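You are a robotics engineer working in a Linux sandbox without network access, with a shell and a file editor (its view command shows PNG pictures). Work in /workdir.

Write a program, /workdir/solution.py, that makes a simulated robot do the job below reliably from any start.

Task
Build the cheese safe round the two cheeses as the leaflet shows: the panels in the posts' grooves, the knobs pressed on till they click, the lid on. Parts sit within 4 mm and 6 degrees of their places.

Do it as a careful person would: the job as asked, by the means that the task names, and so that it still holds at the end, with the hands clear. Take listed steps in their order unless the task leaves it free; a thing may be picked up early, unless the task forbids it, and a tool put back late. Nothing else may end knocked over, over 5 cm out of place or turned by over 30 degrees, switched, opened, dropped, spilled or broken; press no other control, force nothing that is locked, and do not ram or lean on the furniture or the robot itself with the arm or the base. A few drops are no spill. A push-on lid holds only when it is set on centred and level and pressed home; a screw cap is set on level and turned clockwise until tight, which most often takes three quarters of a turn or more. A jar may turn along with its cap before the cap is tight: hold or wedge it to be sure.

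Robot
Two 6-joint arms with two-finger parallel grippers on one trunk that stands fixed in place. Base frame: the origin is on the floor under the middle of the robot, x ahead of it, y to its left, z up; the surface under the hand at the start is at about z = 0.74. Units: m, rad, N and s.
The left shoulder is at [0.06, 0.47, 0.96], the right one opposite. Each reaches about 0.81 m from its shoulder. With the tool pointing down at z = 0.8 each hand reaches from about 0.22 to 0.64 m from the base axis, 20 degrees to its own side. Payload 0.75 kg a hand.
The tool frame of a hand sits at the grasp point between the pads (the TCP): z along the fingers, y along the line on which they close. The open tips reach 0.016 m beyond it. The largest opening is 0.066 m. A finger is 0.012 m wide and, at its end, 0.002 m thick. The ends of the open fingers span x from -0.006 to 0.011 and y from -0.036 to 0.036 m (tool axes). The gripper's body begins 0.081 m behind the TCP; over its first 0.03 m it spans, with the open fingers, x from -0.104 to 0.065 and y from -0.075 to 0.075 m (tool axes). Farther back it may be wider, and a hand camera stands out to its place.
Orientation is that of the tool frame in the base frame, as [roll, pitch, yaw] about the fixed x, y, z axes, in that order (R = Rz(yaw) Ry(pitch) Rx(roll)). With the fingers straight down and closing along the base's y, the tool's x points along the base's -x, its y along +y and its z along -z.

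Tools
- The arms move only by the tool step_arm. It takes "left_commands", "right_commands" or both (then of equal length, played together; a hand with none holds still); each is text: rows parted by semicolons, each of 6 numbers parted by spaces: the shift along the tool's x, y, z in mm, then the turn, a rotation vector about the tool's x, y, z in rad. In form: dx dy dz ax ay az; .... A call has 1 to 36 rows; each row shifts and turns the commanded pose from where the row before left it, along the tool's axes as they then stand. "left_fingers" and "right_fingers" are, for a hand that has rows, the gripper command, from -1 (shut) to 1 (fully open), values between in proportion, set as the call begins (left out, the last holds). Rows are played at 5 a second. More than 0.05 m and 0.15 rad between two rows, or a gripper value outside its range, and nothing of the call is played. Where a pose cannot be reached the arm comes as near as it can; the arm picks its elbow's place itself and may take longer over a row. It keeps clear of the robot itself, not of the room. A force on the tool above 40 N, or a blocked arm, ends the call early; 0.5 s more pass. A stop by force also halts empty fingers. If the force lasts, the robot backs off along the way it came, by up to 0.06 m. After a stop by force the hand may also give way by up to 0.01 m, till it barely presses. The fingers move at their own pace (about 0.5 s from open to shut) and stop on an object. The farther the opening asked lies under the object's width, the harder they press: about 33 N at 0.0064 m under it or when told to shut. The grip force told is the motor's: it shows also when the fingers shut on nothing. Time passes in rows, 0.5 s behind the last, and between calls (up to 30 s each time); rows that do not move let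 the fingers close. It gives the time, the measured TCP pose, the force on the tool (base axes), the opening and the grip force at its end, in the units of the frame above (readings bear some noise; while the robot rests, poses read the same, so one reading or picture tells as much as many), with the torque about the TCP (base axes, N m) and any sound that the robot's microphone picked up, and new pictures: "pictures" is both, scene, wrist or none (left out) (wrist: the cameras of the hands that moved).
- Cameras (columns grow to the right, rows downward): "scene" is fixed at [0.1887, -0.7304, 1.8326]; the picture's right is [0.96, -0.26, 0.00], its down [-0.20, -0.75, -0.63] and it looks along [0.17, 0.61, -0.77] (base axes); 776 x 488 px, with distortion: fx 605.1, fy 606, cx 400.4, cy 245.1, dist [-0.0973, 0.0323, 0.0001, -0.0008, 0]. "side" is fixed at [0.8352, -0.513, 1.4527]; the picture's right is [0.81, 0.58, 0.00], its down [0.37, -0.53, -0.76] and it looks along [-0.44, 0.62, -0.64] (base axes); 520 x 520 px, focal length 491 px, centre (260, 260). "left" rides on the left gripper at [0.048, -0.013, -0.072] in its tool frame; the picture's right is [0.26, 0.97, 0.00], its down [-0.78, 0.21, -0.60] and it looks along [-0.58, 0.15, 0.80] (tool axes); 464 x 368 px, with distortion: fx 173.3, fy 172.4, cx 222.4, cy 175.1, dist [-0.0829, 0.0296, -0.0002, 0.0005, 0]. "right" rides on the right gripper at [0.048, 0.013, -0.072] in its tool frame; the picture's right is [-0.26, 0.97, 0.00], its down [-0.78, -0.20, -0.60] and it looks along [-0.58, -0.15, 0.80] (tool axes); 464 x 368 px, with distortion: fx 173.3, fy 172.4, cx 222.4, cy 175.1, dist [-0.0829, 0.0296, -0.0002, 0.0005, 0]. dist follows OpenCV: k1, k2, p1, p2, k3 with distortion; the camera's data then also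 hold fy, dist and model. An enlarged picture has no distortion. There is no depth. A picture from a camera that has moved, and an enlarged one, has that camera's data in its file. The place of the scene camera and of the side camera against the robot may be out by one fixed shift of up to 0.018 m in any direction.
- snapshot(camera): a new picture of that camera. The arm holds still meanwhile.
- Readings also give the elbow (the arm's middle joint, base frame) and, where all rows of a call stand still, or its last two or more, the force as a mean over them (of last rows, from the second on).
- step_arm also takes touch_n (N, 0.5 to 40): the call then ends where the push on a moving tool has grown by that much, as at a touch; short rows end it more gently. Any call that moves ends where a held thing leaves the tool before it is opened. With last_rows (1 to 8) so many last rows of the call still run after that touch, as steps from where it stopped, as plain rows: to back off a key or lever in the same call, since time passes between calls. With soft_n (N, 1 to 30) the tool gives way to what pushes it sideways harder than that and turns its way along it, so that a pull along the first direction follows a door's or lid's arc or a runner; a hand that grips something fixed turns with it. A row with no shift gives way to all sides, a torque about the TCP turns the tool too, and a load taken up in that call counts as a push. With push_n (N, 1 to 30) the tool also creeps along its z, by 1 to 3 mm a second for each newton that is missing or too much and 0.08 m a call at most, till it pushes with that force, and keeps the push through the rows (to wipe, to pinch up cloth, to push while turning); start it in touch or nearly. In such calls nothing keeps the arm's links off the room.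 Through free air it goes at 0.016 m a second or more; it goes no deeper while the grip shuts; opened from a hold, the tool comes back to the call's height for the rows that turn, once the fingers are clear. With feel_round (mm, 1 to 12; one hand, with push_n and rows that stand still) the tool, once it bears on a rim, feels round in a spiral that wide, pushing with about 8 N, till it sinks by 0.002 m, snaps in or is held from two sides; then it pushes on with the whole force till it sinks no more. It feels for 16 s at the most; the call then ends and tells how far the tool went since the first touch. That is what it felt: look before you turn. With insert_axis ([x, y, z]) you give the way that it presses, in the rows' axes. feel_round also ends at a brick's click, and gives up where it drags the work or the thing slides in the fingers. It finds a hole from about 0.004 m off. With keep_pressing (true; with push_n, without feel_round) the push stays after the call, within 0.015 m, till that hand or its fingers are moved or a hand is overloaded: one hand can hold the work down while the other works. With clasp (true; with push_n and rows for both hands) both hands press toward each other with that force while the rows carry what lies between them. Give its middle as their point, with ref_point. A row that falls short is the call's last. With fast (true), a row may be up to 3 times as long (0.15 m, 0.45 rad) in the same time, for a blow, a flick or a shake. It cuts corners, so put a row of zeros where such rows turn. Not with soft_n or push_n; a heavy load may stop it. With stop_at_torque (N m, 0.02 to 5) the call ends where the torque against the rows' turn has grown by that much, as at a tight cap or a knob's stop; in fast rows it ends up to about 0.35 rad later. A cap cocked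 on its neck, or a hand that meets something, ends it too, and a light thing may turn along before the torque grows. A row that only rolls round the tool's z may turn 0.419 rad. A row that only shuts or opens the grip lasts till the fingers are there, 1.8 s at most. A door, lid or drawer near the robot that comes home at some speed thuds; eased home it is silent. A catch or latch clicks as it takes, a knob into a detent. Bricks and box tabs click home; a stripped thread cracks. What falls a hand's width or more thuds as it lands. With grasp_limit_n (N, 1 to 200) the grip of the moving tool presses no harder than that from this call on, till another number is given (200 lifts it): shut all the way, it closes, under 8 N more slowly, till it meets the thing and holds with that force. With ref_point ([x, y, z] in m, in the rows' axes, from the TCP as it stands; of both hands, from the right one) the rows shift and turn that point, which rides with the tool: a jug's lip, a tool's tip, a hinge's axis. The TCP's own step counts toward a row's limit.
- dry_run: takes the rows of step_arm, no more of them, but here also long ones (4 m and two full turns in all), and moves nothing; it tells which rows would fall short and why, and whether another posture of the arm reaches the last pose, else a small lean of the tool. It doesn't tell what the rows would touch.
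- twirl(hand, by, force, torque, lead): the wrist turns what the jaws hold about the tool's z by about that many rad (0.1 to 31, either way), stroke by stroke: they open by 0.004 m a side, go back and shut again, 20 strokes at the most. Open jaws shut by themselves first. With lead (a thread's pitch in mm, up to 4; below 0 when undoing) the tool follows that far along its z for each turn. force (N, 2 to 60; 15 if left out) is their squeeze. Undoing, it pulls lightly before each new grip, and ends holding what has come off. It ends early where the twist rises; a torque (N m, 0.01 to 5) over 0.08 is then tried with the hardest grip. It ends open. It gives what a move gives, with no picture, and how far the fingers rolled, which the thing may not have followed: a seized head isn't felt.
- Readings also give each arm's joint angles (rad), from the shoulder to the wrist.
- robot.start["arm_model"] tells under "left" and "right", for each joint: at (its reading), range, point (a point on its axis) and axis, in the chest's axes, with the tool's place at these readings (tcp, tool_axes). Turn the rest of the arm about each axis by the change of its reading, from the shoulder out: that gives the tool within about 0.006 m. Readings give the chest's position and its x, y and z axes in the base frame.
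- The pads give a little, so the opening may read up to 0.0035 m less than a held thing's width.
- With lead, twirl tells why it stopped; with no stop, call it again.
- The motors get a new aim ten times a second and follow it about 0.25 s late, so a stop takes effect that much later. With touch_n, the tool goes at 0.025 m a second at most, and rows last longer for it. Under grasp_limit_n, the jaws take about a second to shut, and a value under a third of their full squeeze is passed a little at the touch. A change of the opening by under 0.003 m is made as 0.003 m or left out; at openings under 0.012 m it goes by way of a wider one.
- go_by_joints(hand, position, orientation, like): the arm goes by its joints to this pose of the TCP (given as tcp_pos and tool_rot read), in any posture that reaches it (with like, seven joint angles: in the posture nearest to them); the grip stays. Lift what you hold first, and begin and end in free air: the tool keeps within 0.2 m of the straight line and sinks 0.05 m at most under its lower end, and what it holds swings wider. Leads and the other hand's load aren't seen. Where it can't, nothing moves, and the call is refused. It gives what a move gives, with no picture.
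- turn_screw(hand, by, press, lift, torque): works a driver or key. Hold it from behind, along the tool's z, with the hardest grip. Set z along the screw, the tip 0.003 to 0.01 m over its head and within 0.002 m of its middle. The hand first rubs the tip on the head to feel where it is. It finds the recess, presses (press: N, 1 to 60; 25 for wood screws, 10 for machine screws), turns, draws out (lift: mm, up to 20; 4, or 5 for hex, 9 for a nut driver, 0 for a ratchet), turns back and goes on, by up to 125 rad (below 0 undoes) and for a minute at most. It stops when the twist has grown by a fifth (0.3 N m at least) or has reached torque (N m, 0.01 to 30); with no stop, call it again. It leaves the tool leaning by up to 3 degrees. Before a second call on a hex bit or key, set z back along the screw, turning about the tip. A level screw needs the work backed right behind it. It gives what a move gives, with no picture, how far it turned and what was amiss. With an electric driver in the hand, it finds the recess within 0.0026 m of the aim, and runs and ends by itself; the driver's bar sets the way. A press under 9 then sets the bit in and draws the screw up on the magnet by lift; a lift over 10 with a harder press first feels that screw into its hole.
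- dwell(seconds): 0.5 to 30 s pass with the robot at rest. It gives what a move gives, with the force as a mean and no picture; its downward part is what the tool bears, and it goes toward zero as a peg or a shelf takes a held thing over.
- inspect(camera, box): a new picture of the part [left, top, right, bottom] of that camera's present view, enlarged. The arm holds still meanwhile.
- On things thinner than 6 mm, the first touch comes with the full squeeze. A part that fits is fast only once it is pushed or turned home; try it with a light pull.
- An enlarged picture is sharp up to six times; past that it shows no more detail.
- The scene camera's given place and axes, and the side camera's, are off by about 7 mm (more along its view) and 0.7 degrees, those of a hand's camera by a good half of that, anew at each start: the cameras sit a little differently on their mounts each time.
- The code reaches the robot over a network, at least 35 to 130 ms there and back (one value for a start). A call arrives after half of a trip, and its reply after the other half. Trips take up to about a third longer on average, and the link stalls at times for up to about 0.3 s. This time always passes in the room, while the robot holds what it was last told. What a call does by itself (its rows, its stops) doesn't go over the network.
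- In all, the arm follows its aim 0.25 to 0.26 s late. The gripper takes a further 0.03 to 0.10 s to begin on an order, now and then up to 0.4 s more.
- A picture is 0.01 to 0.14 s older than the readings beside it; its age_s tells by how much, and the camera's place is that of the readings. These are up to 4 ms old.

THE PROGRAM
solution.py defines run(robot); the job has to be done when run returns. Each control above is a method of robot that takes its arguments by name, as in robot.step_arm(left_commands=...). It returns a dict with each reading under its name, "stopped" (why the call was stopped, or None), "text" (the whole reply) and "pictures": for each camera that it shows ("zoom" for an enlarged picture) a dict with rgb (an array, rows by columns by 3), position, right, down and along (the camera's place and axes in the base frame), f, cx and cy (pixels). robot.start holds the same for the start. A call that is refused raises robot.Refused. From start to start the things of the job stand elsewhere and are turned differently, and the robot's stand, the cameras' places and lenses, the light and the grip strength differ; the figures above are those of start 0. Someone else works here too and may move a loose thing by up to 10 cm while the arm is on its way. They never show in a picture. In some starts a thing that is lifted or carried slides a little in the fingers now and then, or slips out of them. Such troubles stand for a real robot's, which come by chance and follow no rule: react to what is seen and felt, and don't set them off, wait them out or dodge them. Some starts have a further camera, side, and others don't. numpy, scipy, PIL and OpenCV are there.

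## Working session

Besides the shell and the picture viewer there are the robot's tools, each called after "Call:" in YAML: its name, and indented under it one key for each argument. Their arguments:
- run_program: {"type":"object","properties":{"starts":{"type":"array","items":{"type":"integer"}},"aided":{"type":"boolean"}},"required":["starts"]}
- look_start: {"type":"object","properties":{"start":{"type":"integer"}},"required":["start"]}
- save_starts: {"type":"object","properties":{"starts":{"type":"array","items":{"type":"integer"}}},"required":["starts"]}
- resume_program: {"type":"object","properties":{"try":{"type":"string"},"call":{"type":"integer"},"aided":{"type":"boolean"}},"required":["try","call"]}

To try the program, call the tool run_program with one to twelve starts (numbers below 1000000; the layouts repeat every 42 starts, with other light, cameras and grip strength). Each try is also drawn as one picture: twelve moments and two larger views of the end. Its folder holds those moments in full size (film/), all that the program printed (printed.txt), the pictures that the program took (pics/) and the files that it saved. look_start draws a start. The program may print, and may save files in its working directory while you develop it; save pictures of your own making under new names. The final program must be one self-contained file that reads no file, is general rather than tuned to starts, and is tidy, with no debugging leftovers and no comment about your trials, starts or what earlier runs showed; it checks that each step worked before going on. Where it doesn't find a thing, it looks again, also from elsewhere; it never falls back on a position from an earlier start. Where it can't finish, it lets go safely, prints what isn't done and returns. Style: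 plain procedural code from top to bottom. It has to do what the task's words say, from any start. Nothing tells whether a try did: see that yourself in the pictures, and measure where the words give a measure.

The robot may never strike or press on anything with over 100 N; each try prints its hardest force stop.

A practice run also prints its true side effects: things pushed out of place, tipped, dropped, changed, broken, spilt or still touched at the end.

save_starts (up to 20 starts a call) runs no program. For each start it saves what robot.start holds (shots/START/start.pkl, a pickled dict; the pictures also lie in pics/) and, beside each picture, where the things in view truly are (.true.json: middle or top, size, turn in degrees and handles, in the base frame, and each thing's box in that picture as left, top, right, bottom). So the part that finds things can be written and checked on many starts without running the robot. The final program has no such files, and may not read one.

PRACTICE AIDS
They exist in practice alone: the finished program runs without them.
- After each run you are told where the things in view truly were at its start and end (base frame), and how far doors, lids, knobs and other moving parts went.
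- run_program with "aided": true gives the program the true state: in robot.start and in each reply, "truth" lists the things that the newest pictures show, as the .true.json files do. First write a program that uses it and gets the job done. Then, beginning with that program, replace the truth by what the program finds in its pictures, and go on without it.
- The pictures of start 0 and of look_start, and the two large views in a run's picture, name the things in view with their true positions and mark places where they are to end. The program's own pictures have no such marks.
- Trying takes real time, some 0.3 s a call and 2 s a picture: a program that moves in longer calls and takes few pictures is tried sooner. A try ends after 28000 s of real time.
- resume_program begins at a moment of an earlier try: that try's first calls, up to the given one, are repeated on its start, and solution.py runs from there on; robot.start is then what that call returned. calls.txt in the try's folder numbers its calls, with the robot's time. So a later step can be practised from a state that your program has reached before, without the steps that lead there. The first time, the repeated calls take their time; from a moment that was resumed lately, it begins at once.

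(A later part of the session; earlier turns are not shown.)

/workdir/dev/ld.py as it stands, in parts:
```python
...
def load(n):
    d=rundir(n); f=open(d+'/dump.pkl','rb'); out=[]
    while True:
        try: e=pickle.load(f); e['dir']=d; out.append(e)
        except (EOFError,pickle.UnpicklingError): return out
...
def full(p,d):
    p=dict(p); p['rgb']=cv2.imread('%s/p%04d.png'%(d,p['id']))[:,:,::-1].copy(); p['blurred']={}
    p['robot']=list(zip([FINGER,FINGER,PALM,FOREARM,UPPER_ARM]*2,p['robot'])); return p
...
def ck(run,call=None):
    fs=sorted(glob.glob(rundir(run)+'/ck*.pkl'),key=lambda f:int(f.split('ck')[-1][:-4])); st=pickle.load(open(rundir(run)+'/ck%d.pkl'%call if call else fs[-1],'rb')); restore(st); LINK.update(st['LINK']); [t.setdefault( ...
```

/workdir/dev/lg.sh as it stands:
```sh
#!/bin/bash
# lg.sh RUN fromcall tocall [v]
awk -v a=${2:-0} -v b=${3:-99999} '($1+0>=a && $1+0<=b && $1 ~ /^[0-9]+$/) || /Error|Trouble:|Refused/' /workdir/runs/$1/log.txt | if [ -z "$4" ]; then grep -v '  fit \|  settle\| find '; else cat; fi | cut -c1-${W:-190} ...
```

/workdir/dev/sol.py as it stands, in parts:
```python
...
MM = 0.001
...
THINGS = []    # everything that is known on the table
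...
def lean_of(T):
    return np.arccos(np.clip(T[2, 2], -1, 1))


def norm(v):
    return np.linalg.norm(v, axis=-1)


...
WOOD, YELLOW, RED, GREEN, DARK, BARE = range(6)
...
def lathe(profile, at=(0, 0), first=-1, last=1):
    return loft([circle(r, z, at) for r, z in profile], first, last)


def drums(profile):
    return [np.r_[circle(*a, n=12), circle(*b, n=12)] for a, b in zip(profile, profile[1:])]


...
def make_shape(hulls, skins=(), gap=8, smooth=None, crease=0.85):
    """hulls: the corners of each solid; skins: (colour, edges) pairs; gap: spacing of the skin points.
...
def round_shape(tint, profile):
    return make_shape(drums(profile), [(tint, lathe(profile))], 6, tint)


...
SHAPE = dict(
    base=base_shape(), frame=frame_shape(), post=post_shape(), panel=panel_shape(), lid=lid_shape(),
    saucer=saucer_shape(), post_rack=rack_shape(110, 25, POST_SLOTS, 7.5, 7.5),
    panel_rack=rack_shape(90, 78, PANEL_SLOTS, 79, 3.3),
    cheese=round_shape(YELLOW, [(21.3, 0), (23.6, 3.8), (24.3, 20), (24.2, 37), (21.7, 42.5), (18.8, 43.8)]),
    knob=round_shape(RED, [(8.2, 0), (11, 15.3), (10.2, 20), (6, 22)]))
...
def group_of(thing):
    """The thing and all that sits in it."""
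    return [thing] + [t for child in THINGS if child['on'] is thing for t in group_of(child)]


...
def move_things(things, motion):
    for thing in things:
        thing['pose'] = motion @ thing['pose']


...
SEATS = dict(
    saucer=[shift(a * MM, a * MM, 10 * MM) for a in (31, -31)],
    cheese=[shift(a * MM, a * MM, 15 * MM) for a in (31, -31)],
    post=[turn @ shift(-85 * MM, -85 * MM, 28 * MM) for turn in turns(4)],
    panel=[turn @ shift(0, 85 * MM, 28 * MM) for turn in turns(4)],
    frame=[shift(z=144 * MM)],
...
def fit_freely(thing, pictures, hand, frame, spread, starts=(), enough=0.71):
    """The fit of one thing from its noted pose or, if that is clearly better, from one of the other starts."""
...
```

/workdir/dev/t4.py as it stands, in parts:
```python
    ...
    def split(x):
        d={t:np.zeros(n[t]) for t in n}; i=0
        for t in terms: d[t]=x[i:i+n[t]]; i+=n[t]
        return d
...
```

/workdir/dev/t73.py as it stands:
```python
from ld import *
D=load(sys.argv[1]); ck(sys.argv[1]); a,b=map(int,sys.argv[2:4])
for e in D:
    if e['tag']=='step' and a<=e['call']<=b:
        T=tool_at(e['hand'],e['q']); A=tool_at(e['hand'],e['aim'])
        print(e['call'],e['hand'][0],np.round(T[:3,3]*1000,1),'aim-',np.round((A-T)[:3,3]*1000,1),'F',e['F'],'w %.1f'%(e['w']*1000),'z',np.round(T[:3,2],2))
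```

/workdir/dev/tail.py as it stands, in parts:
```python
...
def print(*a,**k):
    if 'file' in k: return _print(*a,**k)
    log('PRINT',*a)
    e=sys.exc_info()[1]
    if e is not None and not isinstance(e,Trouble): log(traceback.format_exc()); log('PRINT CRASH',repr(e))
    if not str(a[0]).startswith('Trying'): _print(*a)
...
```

```bash
cd /workdir/dev; grep -n "SEATS =" -A7 src/*.py | cut -c1-190| head -12; cat src/75_measure.py; python t73.py 034_start232 0 0; python t73.py 035_start257 158 166; python t73.py 035_start257 236 245; cd ..; W=150 bash dev/lg.sh 035_start257 130 250 | grep -v lower
```

```text
src/70_plan.py:209:SEATS = dict(
src/70_plan.py-210-    saucer=[shift(a * MM, a * MM, 10 * MM) for a in (31, -31)],
src/70_plan.py-211-    cheese=[shift(a * MM, a * MM, 15 * MM) for a in (31, -31)],
src/70_plan.py-212-    post=[turn @ shift(-85 * MM, -85 * MM, 28 * MM) for turn in turns(4)],
src/70_plan.py-213-    panel=[turn @ shift(0, 85 * MM, 28 * MM) for turn in turns(4)],
src/70_plan.py-214-    frame=[shift(z=144 * MM)],
src/70_plan.py-215-    knob=[turn @ shift(85 * MM, 85 * MM, 156 * MM) for turn in turns(4)],
src/70_plan.py-216-    lid=[shift(z=148 * MM)])
# ---------------------------------------------------------------- measuring at close range

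FINE = (3, 2, 1.3, 0.8, 0.5, 0.4, 0.3)


class Moved(Trouble):
    """A thing is not where it was; it has been found again."""


def close_ups(names, things, margin=8 * MM):
    corners = corners_of(things)
    points = np.concatenate([corners + step for step in margin * BOX_SIDES])
    return [picture for picture in (take_picture(name, points[::max(1, len(points) // 300)]) for name in names) if picture]


def set_pose(thing, T):
    """Notes a measured pose; for a held thing that also tells how it lies in the hand."""
    thing['pose'] = T
    for hand in HANDS:
        if ARM[hand]['held'] is thing:
            ARM[hand]['grip'] = inv(tool_at(hand)) @ T


def watch_table(hand):
    """Makes sure that the table still looks as it did when the hand's way was planned."""
    moved = take_stock([hand] + fixed_cameras())
    if moved:
        raise Moved('the %s has moved' % moved[0]['kind'])


def held_body(hand):
    """The held thing as a body that can slide and swing between the pads."""
    thing = ARM[hand]['held']
    swing = 0.05 if thing['kind'] in ROUND + ('lid', 'frame') else 0.02
    return shapes_of([thing]), tool_at(hand) @ PAD, [4 * MM, 1.5 * MM, 4 * MM, swing, 0.1, swing]


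def locate(things, hand, pictures):
    """Measures a group of things anew, together with what the hand holds.  Searches for the group if it has moved."""
    held, best = [ARM[hand]['held']] if ARM[hand]['held'] else [], None
    move_things(things, resting_pose(things[0]) @ inv(things[0]['pose']))
    for part, slack, widths in ((things, 3 * MM, FINE), (things[:1], 3 * MM, FINE), (things, 7 * MM, (7, 4.5) + FINE)):
        bodies = [standing_body(part, slack)] + [held_body(hand) for _ in held]
        fits = fit_bodies(bodies, pictures, shapes_of(all_but(part + held)), widths, hand)
        if best is None or outdoes(fits[0], best[0]):
            best = fits
        if best[0]['match'] > 0.6 and convincing(best[0]):
            break
    else:
        if has_moved(things, [take_picture(name) for name in [hand] + fixed_cameras()]):
            raise Moved('the %s has moved' % things[0]['kind'])
    if not plausible(best[0]):
        things[0]['lost'] = True
        raise Trouble('the %s is not where it was' % things[0]['kind'])
    move_things(things, best[0]['motion'])
    for thing, fit in zip(held, best[1:]):
        set_pose(thing, fit['motion'] @ thing['pose'])


def fit_freely(thing, pictures, hand, frame, spread, starts=(), enough=0.71):
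    """The fit of one thing from its noted pose or, if that is clearly better, from one of the other starts."""
    others, fits = shapes_of(all_but([thing])), []
    for start in [np.eye(4)] + [frame @ twist(x) @ inv(frame) for x in starts]:
        fit = fit_edges([(SHAPE[thing['kind']], start @ thing['pose'])], pictures, frame, spread, others, FINE, hand)
        fits.append(dict(fit, pose=fit['motion'] @ start @ thing['pose']))
        if (fit['match'] + fit['share']) / 2 > enough and convincing(fit):
            break
    best = max([fit for fit in fits if outdoes(fit, fits[0])] or fits[:1], key=merit_of)
    if thing['kind'] in ROUND:
        best['pose'] = best['pose'] @ pose(rz(yaw_of(inv(best['pose']) @ thing['pose'])))
    return best


def fit_for_taking(thing, pictures, hand, grasp):
    """The fit of a thing that may lean.  A panel in its rack is seen nearly edge on, so its foot is kept in the slot."""
    if thing['on'] and thing['on']['kind'] == 'panel_rack':
        starts = [(0, 0, z * MM, lean, 0, 0) for z, lean in ((-3, 0), (3, 0), (0, 0.05), (0, -0.05))]
        return fit_freely(thing, pictures, hand, thing['pose'], [3 * MM, 0.8 * MM, 3 * MM, 0.03, 0.02, 0.012], starts)
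    starts = [(x * MM, y * MM, 0, -y / 100, x / 100, 0) for x, y in ((0, 5), (0, -5), (5, 0), (-5, 0))]
    return fit_freely(thing, pictures, hand, thing['pose'] @ grasp, [3 * MM] * 3 + [0.04] * 3, starts)


def measure_grip(hand, pictures):
    """Measures how the held thing lies between the pads, where it can slide and swing."""
    thing = ARM[hand]['held']
    starts = [(x * MM, 0, z * MM, 0, turn, 0) for x, z in ((0, 0), (0, 6), (5, 3), (-5, 3), (0, 12))
              for turn in (0, 0.08, -0.08, 0.2, -0.2, 0.4, -0.4)][1:]
    fit = fit_freely(thing, pictures, hand, *held_body(hand)[1:], starts)
    if not plausible(fit):
        raise Trouble('the %s is not seen in the hand' % thing['kind'])
    moved = norm(corners_of([thing]) - apply(fit['pose'], SHAPE[thing['kind']]['corners'])).max()
    set_pose(thing, fit['pose'])
    return moved


def turn_to_grooves(post, pictures):
    """Turns a post's model by quarters till its grooves lie where the pictures show them.  Gives the lead of that turn."""
    scores = []
    for turn in turns(4):
        T, score = post['pose'] @ turn, 0
        for picture in pictures:
            X, uv, normal, tint = edge_samples([(SHAPE['post'], T)], picture, shapes_of(all_but([post])), 3000)
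            local = np.abs(apply(inv(T), X))
            groove = (local[:, :2].min(1) < 6 * MM) & (local[:, :2].max(1) > 5 * MM) & (local[:, 2] > 0.07)
            if groove.sum() > 5:
                sigma = max(0.8, 0.4 * MM * picture['lens']['f'][0] / norm(T[:3, 3] + 0.11 * T[:3, 2] - picture['pose'][:3, 3]))
                found, weight = edge_candidates(picture, uv[groove], normal[groove], tint[groove], sigma)
                score += ((weight * np.exp(-0.5 * (found / sigma) ** 2)).max(1) - 0.25).sum()
        scores.append(score)
    set_pose(post, post['pose'] @ turns(4)[int(np.argmax(scores))])
    return np.diff(np.sort(scores))[-1]
158 l [468.7  39.8 781.6] aim- [ 4.5 -3.4  9.2] F [-14.9, 12.1, 1.8] w 3.6 z [ 0.   -0.33 -0.94]
159 l [466.2  40.3 780.8] aim- [ 8.1 -5.9 31.4] F [13.4, -13.2, -6.0] w 3.6 z [-0.01 -0.33 -0.94]
160 l [467.2  40.3 780.7] aim- [10.2 -9.5 35.7] F [-0.4, 0.7, -6.7] w 3.6 z [-0.   -0.33 -0.94]
161 l [468.3  40.9 780.5] aim- [  9.6 -10.8  36.5] F [2.3, -1.4, -5.5] w 3.6 z [ 0.   -0.33 -0.94]
162 l [467.3  39.2 781.5] aim- [  9.8 -10.9  36.5] F [-0.2, 0.3, -6.0] w 3.6 z [ 0.   -0.33 -0.94]
163 l [468.   38.1 780.3] aim- [ 4.5 -2.7  6.2] F [-7.8, 6.0, 2.8] w 3.6 z [ 0.   -0.34 -0.94]
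164 l [468.8  38.1 778.4] aim- [ 3.8 -2.5  4. ] F [-5.5, 4.6, 4.4] w 3.6 z [ 0.01 -0.34 -0.94]
165 l [469.2  38.1 783.5] aim- [ 8.2 -6.2 33.1] F [9.4, -8.5, -7.0] w 3.6 z [ 0.01 -0.34 -0.94]
166 l [467.5  39.4 783.4] aim- [ 3.7 -2.4  7.9] F [-3.8, 3.5, 1.0] w 3.6 z [ 0.   -0.33 -0.94]
236 l [458.7  35.  783.5] aim- [ 3.2 -5.3  8.3] F [-9.0, 9.1, 1.5] w 3.6 z [ 0.14 -0.29 -0.95]
241 l [457.9  35.6 783.6] aim- [ 3.3 -5.6  8.3] F [-11.9, 12.4, 1.1] w 3.6 z [ 0.13 -0.29 -0.95]
242 l [457.5  34.4 780. ] aim- [ 3.6 -5.2  8.4] F [-6.1, 7.0, 2.8] w 3.6 z [ 0.13 -0.29 -0.95]
243 l [457.2  34.8 776.4] aim- [3.3 0.1 3.1] F [2.2, -3.2, 4.1] w 3.6 z [ 0.12 -0.29 -0.95]
244 l [457.2  34.8 776.4] aim- [3.3 0.1 3.1] F [2.7, -3.1, 3.6] w 3.6 z [ 0.12 -0.29 -0.95]
245 l [458.3  35.9 775.8] aim- [ 2.1 -1.   3.7] F [0.3, -1.3, 3.9] w 14.7 z [ 0.12 -0.29 -0.95]
 139 278 closed 3.6 28.5
 144 281 grip moved 2.5 w 3.6
 144 281 set_into left
 144 281 ===== set cpu 28 wall 292
 149 290 grip moved 1.3 w 3.6
 156 295 grip moved 3.9 w 3.6
 170 307 grip moved 1.4 w 3.6
 185 320 grip moved 1.6 w 3.6
 198 331 grip moved 3.9 w 3.6
 212 342 grip moved 0.7 w 3.6
 223 356 PRINT Trying again: the saucer does not go into its place.
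 223 356 ===== recover cpu 32 wall 382
 228 356 set_into left
 228 356 ===== set cpu 33 wall 387
 233 361 grip moved 3.2 w 3.6
 239 365 grip moved 2.5 w 3.6
```

```bash
cd /workdir/dev; cat src/20_shapes.py
```

```text
# ---------------------------------------------------------------- shapes (drawn in mm)
# A shape has edges (two ends and two face normals) to fit to pictures, convex solids that hide and
# collide, and points on its skin that are tested against the solids of other shapes.

WOOD, YELLOW, RED, GREEN, DARK, BARE = range(6)
FACES = 28
BOX_SIDES = np.r_[np.eye(3), -np.eye(3)]


def square(half, z, at=(0, 0), half_y=None):
    half_y = half if half_y is None else half_y
    return np.array([[at[0] + i * half, at[1] + j * half_y, z] for i, j in ((1, -1), (1, 1), (-1, 1), (-1, -1))], float)


def circle(radius, z, at=(0, 0), n=36):
    a = np.arange(n) * 2 * np.pi / n
    return np.c_[at[0] + radius * np.cos(a), at[1] + radius * np.sin(a), np.full(n, z)]


def block(low, high):
    return np.array(list(itertools.product(*zip(low, high))), float)


def loft(loops, first=-1, last=1):
    """Edges of the skin through the loops; first and last tell whether the end faces look up or down."""
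    L = np.array(loops, float)
    N, n = np.roll(L, -1, 1), L.shape[1]
    F = unit(np.cross(N[1:] - L[:-1], L[1:] - N[:-1]))
    C = np.concatenate([np.tile((0, 0, first), (1, n, 1)), F, np.tile((0, 0, last), (1, n, 1))])
    around = np.stack([L, N, C[:-1], C[1:]], 2).reshape(-1, 4, 3)
    along = np.stack([L[:-1], L[1:], F, np.roll(F, 1, 1)], 2).reshape(-1, 4, 3)
    return np.concatenate([around, along])


def lathe(profile, at=(0, 0), first=-1, last=1):
    return loft([circle(r, z, at) for r, z in profile], first, last)


def drums(profile):
    return [np.r_[circle(*a, n=12), circle(*b, n=12)] for a, b in zip(profile, profile[1:])]


def fourfold(items):
    return [np.array(item, float) @ rz(k * np.pi / 2).T for k in range(4) for item in items]


def make_shape(hulls, skins=(), gap=8, smooth=None, crease=0.85):
    """hulls: the corners of each solid; skins: (colour, edges) pairs; gap: spacing of the skin points.

    Skins of the colour smooth show only their outlines, as do faces whose normals' dot product exceeds crease.
    """
    planes, balls, points = [], [], []
    for corners in hulls:
        hull = ConvexHull(corners)
        box = np.c_[BOX_SIDES, -(corners @ BOX_SIDES.T).max(0)]
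        faces = np.unique(np.round(np.r_[hull.equations, box], 5) + 0.0, axis=0)
        planes.append(np.r_[faces, np.tile((0, 0, 0, -1e4), (FACES - len(faces), 1))])
        middle = (corners.min(0) + corners.max(0)) / 2
        balls.append(np.r_[middle, norm(corners - middle).max()])
        for a, b, c in corners[hull.simplices]:
            n = int(min(max(norm(a - b), norm(b - c), norm(c - a)) / gap, 24)) + 1
            points += [(i * a + j * b + (n - i - j) * c) / n for i in range(n + 1) for j in range(n + 1 - i)]
    points = np.array(points)
    points = points[np.argsort(-norm(points - points.mean(0)), kind='stable')]
    points = points[np.unique(np.round(points / gap), axis=0, return_index=True)[1]]
    edges = np.concatenate([e for _, e in skins] + [np.zeros((0, 4, 3))])
    tint = np.array([tint for tint, e in skins for _ in e], int)
    return dict(planes=np.array(planes) * (1, 1, 1, MM), balls=np.array(balls) * MM, points=points * MM,
                hulls=[corners * MM for corners in hulls], corners=np.concatenate(hulls) * MM,
                edges=edges * np.array([MM, MM, 1, 1])[:, None],
                tint=tint, sharp=((edges[:, 2] * edges[:, 3]).sum(1) < crease) & (tint != smooth))


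def base_shape():
    wall = lambda z: np.concatenate(fourfold([[(76.7, -69.7, z), (76.7, 69.7, z), (69.7, 69.7, z)]]))
    wood = [loft([square(100.1, 1), square(100.1, 27.8)]), loft([wall(27.8), wall(10)], 1)]
    wood += fourfold([loft([square(9, 27.8, (85, 85)), square(7.4, 26, (85, 85))], 1)[:4]])
    rings = [lathe([(35.2, 10.2), (35.2, 13.3), (31.9, 13.3), (31.9, 10.2)], (a, a), -1, -1) for a in (31, -31)]
    hulls = [block((-100, -100, 0), (100, 100, 10))]
    hulls += fourfold([block((76.5, -70, 0), (100, 70, 28)), block((69.5, 69.5, 0), (100, 100, 28))])
    return make_shape(hulls, [(WOOD, e) for e in wood] + [(GREEN, e) for e in rings], 14, GREEN)


def frame_shape():
    wood = [loft([square(100, 0), square(100, 12)]), loft([square(70, 12), square(70, 0)], 1, -1)]
    wood += fourfold([loft([square(6.8, 12, (85, 85)), square(4.8, 10, (85, 85))], 1)[:4]])
    return make_shape(fourfold([block((70, -100, 0), (100, 100, 12))]), [(WOOD, e) for e in wood], 14)


def post_shape():
    """Its origin is at the shoulder; the grooves face +x and +y."""
    section = lambda g, z: np.array([(x, y, z) for x, y in (
        (13, -13), (13, -g), (6, -g), (6, g), (13, g), (13, 13),
        (g, 13), (g, 6), (-g, 6), (-g, 13), (-13, 13), (-13, -13))], float)
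    peg = [(4, 116), (4, 136), (1, 139)]
    wood = [loft([section(3.6, 0), section(3.6, 112), section(5.5, 116)]),
            loft([square(7, -17), square(7, 0)]), lathe(peg, first=1)]
    hulls = [block((-13, -13, 0), (6, 6, 116)), block((-7, -7, -17), (7, 7, 0)), drums(peg)[0]]
    hulls += [np.array([(i * x, j * y, z) for g, z in ((3.6, 0), (3.6, 112), (5.5, 116))
                        for x in (g, 13) for y in (g, 13)]) for i, j in ((1, 1), (1, -1), (-1, 1))]
    return make_shape(hulls, [(WOOD, e) for e in wood])


def panel_shape():
    """It stands on its lower edge, along x."""
    outline = lambda t: np.array([(x, z, t) for x, z in (
        (76, 0.2), (78.1, 2.5), (78.1, 112.5), (76, 114.8), (-76, 114.8), (-78.1, 112.5), (-78.1, 2.5), (-76, 0.2))])
    window = loft([square(60.4, t, (0, 57.5), 39.5) for t in (2.8, -2.8)], 1, -1)[:8]
    upright = rx(np.pi / 2).T
    green = np.concatenate([loft([outline(-2.8), outline(2.8)]), window]) @ upright
    return make_shape([np.r_[outline(-2.8), outline(2.8)] @ upright], [(GREEN, green)], 12, crease=0.5)


def lid_shape():
    handle = [(10, 14.5), (10, 24), (12.2, 31.8), (9.7, 36), (2, 37)]
    green = [loft([square(68.5, 0), square(68.5, 8)]), loft([square(73.6, 8), square(73.6, 14.5)])]
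    hulls = [block((-68.5, -68.5, 0), (68.5, 68.5, 8)), block((-73.6, -73.6, 8), (73.6, 73.6, 14.5))]
    return make_shape(hulls + drums(handle[:4]), [(GREEN, e) for e in green] + [(WOOD, lathe(handle, first=1))], 12)


def saucer_shape():
    rim = [(33 + 1.9 * np.cos(a), 18.4 + 1.9 * np.sin(a)) for a in np.radians(np.arange(-15, 166, 30))]
    profile = [(29.7, 0), (29.7, 4)] + rim + [(27, 4.5)]
    wall = [(29.5, 0), (34.8, 19.5), (31.4, 19.5), (26, 0)]
    hulls = [np.array([(r * np.cos(a), r * np.sin(a), z) for r, z in wall for a in (k * np.pi / 8, (k + 1) * np.pi / 8)])
             for k in range(16)]
    return make_shape(hulls + drums([(30, 0), (30, 4)]), [(RED, lathe(profile))])


def round_shape(tint, profile):
    return make_shape(drums(profile), [(tint, lathe(profile))], 6, tint)


def rack_shape(half_x, half_y, slots, slot_x, slot_y):
    edges = [loft([square(half_x, 0, half_y=half_y), square(half_x, 22, half_y=half_y)])]
    edges += [loft([square(slot_x, z, at, slot_y) for z in (22, 5)], 1)[:4] for at in slots]
    return make_shape([block((-half_x, -half_y, 0), (half_x, half_y, 22))], [(DARK, e) for e in edges], 20)


POST_SLOTS = [(x, 0) for x in (-84, -28, 28, 84)]
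PANEL_SLOTS = [(0, y) for y in (-63, -21, 21, 63)]
SHAPE = dict(
    base=base_shape(), frame=frame_shape(), post=post_shape(), panel=panel_shape(), lid=lid_shape(),
    saucer=saucer_shape(), post_rack=rack_shape(110, 25, POST_SLOTS, 7.5, 7.5),
    panel_rack=rack_shape(90, 78, PANEL_SLOTS, 79, 3.3),
    cheese=round_shape(YELLOW, [(21.3, 0), (23.6, 3.8), (24.3, 20), (24.2, 37), (21.7, 42.5), (18.8, 43.8)]),
    knob=round_shape(RED, [(8.2, 0), (11, 15.3), (10.2, 20), (6, 22)]))

# The arm's own shapes: a finger is drawn for the +y side with its pad at y = 0.
FINGER = make_shape([
    np.r_[block((-3, 0, 16), (8, 2.5, 16)), block((-6, 0, 0), (11, 10, 0)), block((-26, 4, -50), (28, 29, -50))],
    np.r_[block((-26, 4, -50), (28, 29, -50)), block((-26, 4, -100), (28, 43, -70))]], gap=5)
PALM = make_shape([block((-40, -62, -110), (32, 62, -70)), block((-45, -35, -225), (32, 35, -110)),
                   block((-113, -24, -143), (-45, 24, -94)), block((32, -27, -95), (64, 27, -66))], gap=16)
FOREARM = make_shape([block((-30, -35, -20), (30, 35, 320))], gap=30)
UPPER_ARM = make_shape([block((-30, -45, -30), (80, 45, 320))], gap=30)


def solids(items):
    """The solids of (shape, pose) pairs in the base frame: their face planes and their enclosing balls."""
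    planes, balls = [np.zeros((0, FACES, 4))], [np.zeros((0, 4))]
    for shape, T in items:
        normal = shape['planes'][..., :3] @ T[:3, :3].T
        planes.append(np.dstack([normal, shape['planes'][..., 3] - normal @ T[:3, 3]]))
        balls.append(np.c_[apply(T, shape['balls'][:, :3]), shape['balls'][:, 3]])
    return np.concatenate(planes), np.concatenate(balls)


def distances(points, scene, limit=0.03):
    """Each point's distance (at most limit) from the solids; below zero inside one."""
    planes, balls = scene
    near = norm(np.clip(balls[:, :3], points.min(0), points.max(0)) - balls[:, :3]) < balls[:, 3] + limit
    planes, balls = planes[near], balls[near]
    apart = (balls[:, :3] ** 2).sum(1)[:, None] - 2 * balls[:, :3] @ points.T + (points ** 2).sum(1)
    out = np.full(len(points), limit)
    for faces, beyond in zip(planes, np.sqrt(np.abs(apart)) - balls[:, 3:]):
        close = beyond < out
        out[close] = np.clip((faces[:, :3] @ points[close].T + faces[:, 3:]).max(0), beyond[close], out[close])
    return out


def clearance(points, scene, limit=0.03):
    return distances(points, scene, limit).min()


def hidden(points, eye, scene):
    """Which points the solids hide from the eye."""
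    planes, balls = scene
    outside = (planes @ np.r_[eye, 1]).max(1) > 0
    planes, balls = planes[outside], balls[outside]
    ray, to_ball = unit(points - eye), balls[:, :3] - eye
    along = ray @ to_ball.T
    i, k = np.nonzero(((to_ball ** 2).sum(1) - along ** 2 < balls[:, 3] ** 2)
                      & (along - balls[:, 3] < norm(points - eye)[:, None]))
    at_point = (planes[k] @ np.c_[points[i], np.ones(len(i))][..., None])[..., 0] + 0.4 * MM
    at_eye = (planes @ np.r_[eye, 1])[k] + 0.4 * MM
    cut = at_point / np.where(at_point == at_eye, 1e-9, at_point - at_eye)
    enter = np.where(at_point > 0, np.where(at_eye > 0, 2, cut), 0).max(1, initial=0)
    leave = np.where((at_point <= 0) & (at_eye > 0), cut, 1).min(1, initial=1)
    return np.bincount(i[enter < leave], minlength=len(points)) > 0
```

```bash
cd /workdir/dev; cat > t79.py <<'E'
# z bias of seated saucers / cheeses against the model's radius
from ld import *
import sol
def saucer(dr,tube=1.9,zc=18.4):
    rim=[(33+dr+tube*np.cos(a),zc+tube*np.sin(a)) for a in np.radians(np.arange(-15,166,30))]
    profile=[(29.7+dr,0),(29.7+dr,4)]+rim+[(27+dr,4.5)]
    return dict(S0['saucer'],**{k:v for k,v in make_shape(drums([(30,0),(30,4)]),[(RED,lathe(profile))]).items() if k in('edges','tint','sharp')})
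def cheese(dr): return round_shape(YELLOW,[(r+dr,z) for r,z in [(21.3, 0), (23.6, 3.8), (24.3, 20), (24.2, 37), (21.7, 42.5), (18.8, 43.8)]])
S0=dict(SHAPE); V=dict(saucer=[saucer(0),saucer(.25),saucer(.5),saucer(0,2.3),saucer(.25,2.2)],cheese=[cheese(0),cheese(.2),cheese(.4),cheese(.6)]); R={k:[] for k in V}
for d in sorted(sum([glob.glob('/workdir/runs/'+a) for a in sys.argv[1:]],[])):
    run=d.split('/')[-1]; D=load(run); ck(run); TH={e['pic']['id']:e['things'] for e in D if e['tag']=='pic' and e['pic']}; seen=set()
    for i,e in enumerate(D):
        if e['tag']=='fit' and e['items'][0][0] in V and list(e['spread'])==[3*MM]*3+[0.05]*3 and e['call'] not in seen:
            seen.add(e['call']); kind=e['items'][0][0]
            b=[x for x in D[:i] if x['tag']=='fit' and x['items'][0][0]=='base'][-1]
            P=[full(p,e['dir']) for p in e['pics']]; THINGS[:]=TH[e['pics'][-1]['id']]; G=group_of(THINGS[0])
            move_things(G,b['res']['motion']@b['items'][0][1]@inv(G[0]['pose']))
            t=min((t for t in THINGS if t['kind']==kind),key=lambda t:norm((t['pose']-e['items'][0][1])[:3,3]))
            seat=min((G[0]['pose']@T for T in SEATS[kind]),key=lambda T:norm((T-t['pose'])[:3,3])); row=[]
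            for sh in V[kind]:
                SHAPE[kind]=sh; f=fit_freely(t,P,e['gauge'],t['pose'],[3*MM]*3+[0.05]*3)
                row.append([*((f['pose']-seat)[:3,3]*1000),1000*lean_of(f['pose']),f['match']*100,f['share']*100])
            SHAPE[kind]=S0[kind]; R[kind].append(row)
for k,r in R.items():
    r=np.array(r); print(k,len(r)); print(np.round(np.c_[r.mean(0),r.std(0)],1))
E
timeout 570 python t79.py '035_*' '034_*'
```

```text
saucer 83
[[-0.7  0.1  1.9 11.1 81.3 81.9  1.1  0.7  0.8  6.8  3.3  2.4]
 [-0.5 -0.   1.4  7.9 82.3 82.9  1.1  0.6  0.7  4.7  2.6  2.1]
 [-0.3 -0.2  0.8  8.6 83.2 84.2  1.1  0.6  0.6  6.6  2.5  2. ]
 [-0.4 -0.1  0.9  9.4 84.3 84.8  1.   0.6  0.5  3.6  2.4  2. ]
 [-0.2 -0.2  0.4  5.4 84.6 85.1  1.   0.5  0.4  3.6  2.2  1.9]]
cheese 42
[[-0.4 -0.4  1.9 26.4 82.  83.6  1.2  1.   0.5 12.2  2.7  2.5]
 [-0.1 -0.2  1.1 19.1 84.  85.3  1.2  0.8  0.5 10.2  2.4  2.3]
 [ 0.2 -0.1  0.3 14.7 85.6 86.6  1.3  0.9  0.5 11.2  2.5  2.4]
 [ 0.6  0.1 -0.6 14.5 85.8 86.9  1.2  0.8  0.5  6.7  2.8  2.4]]
```

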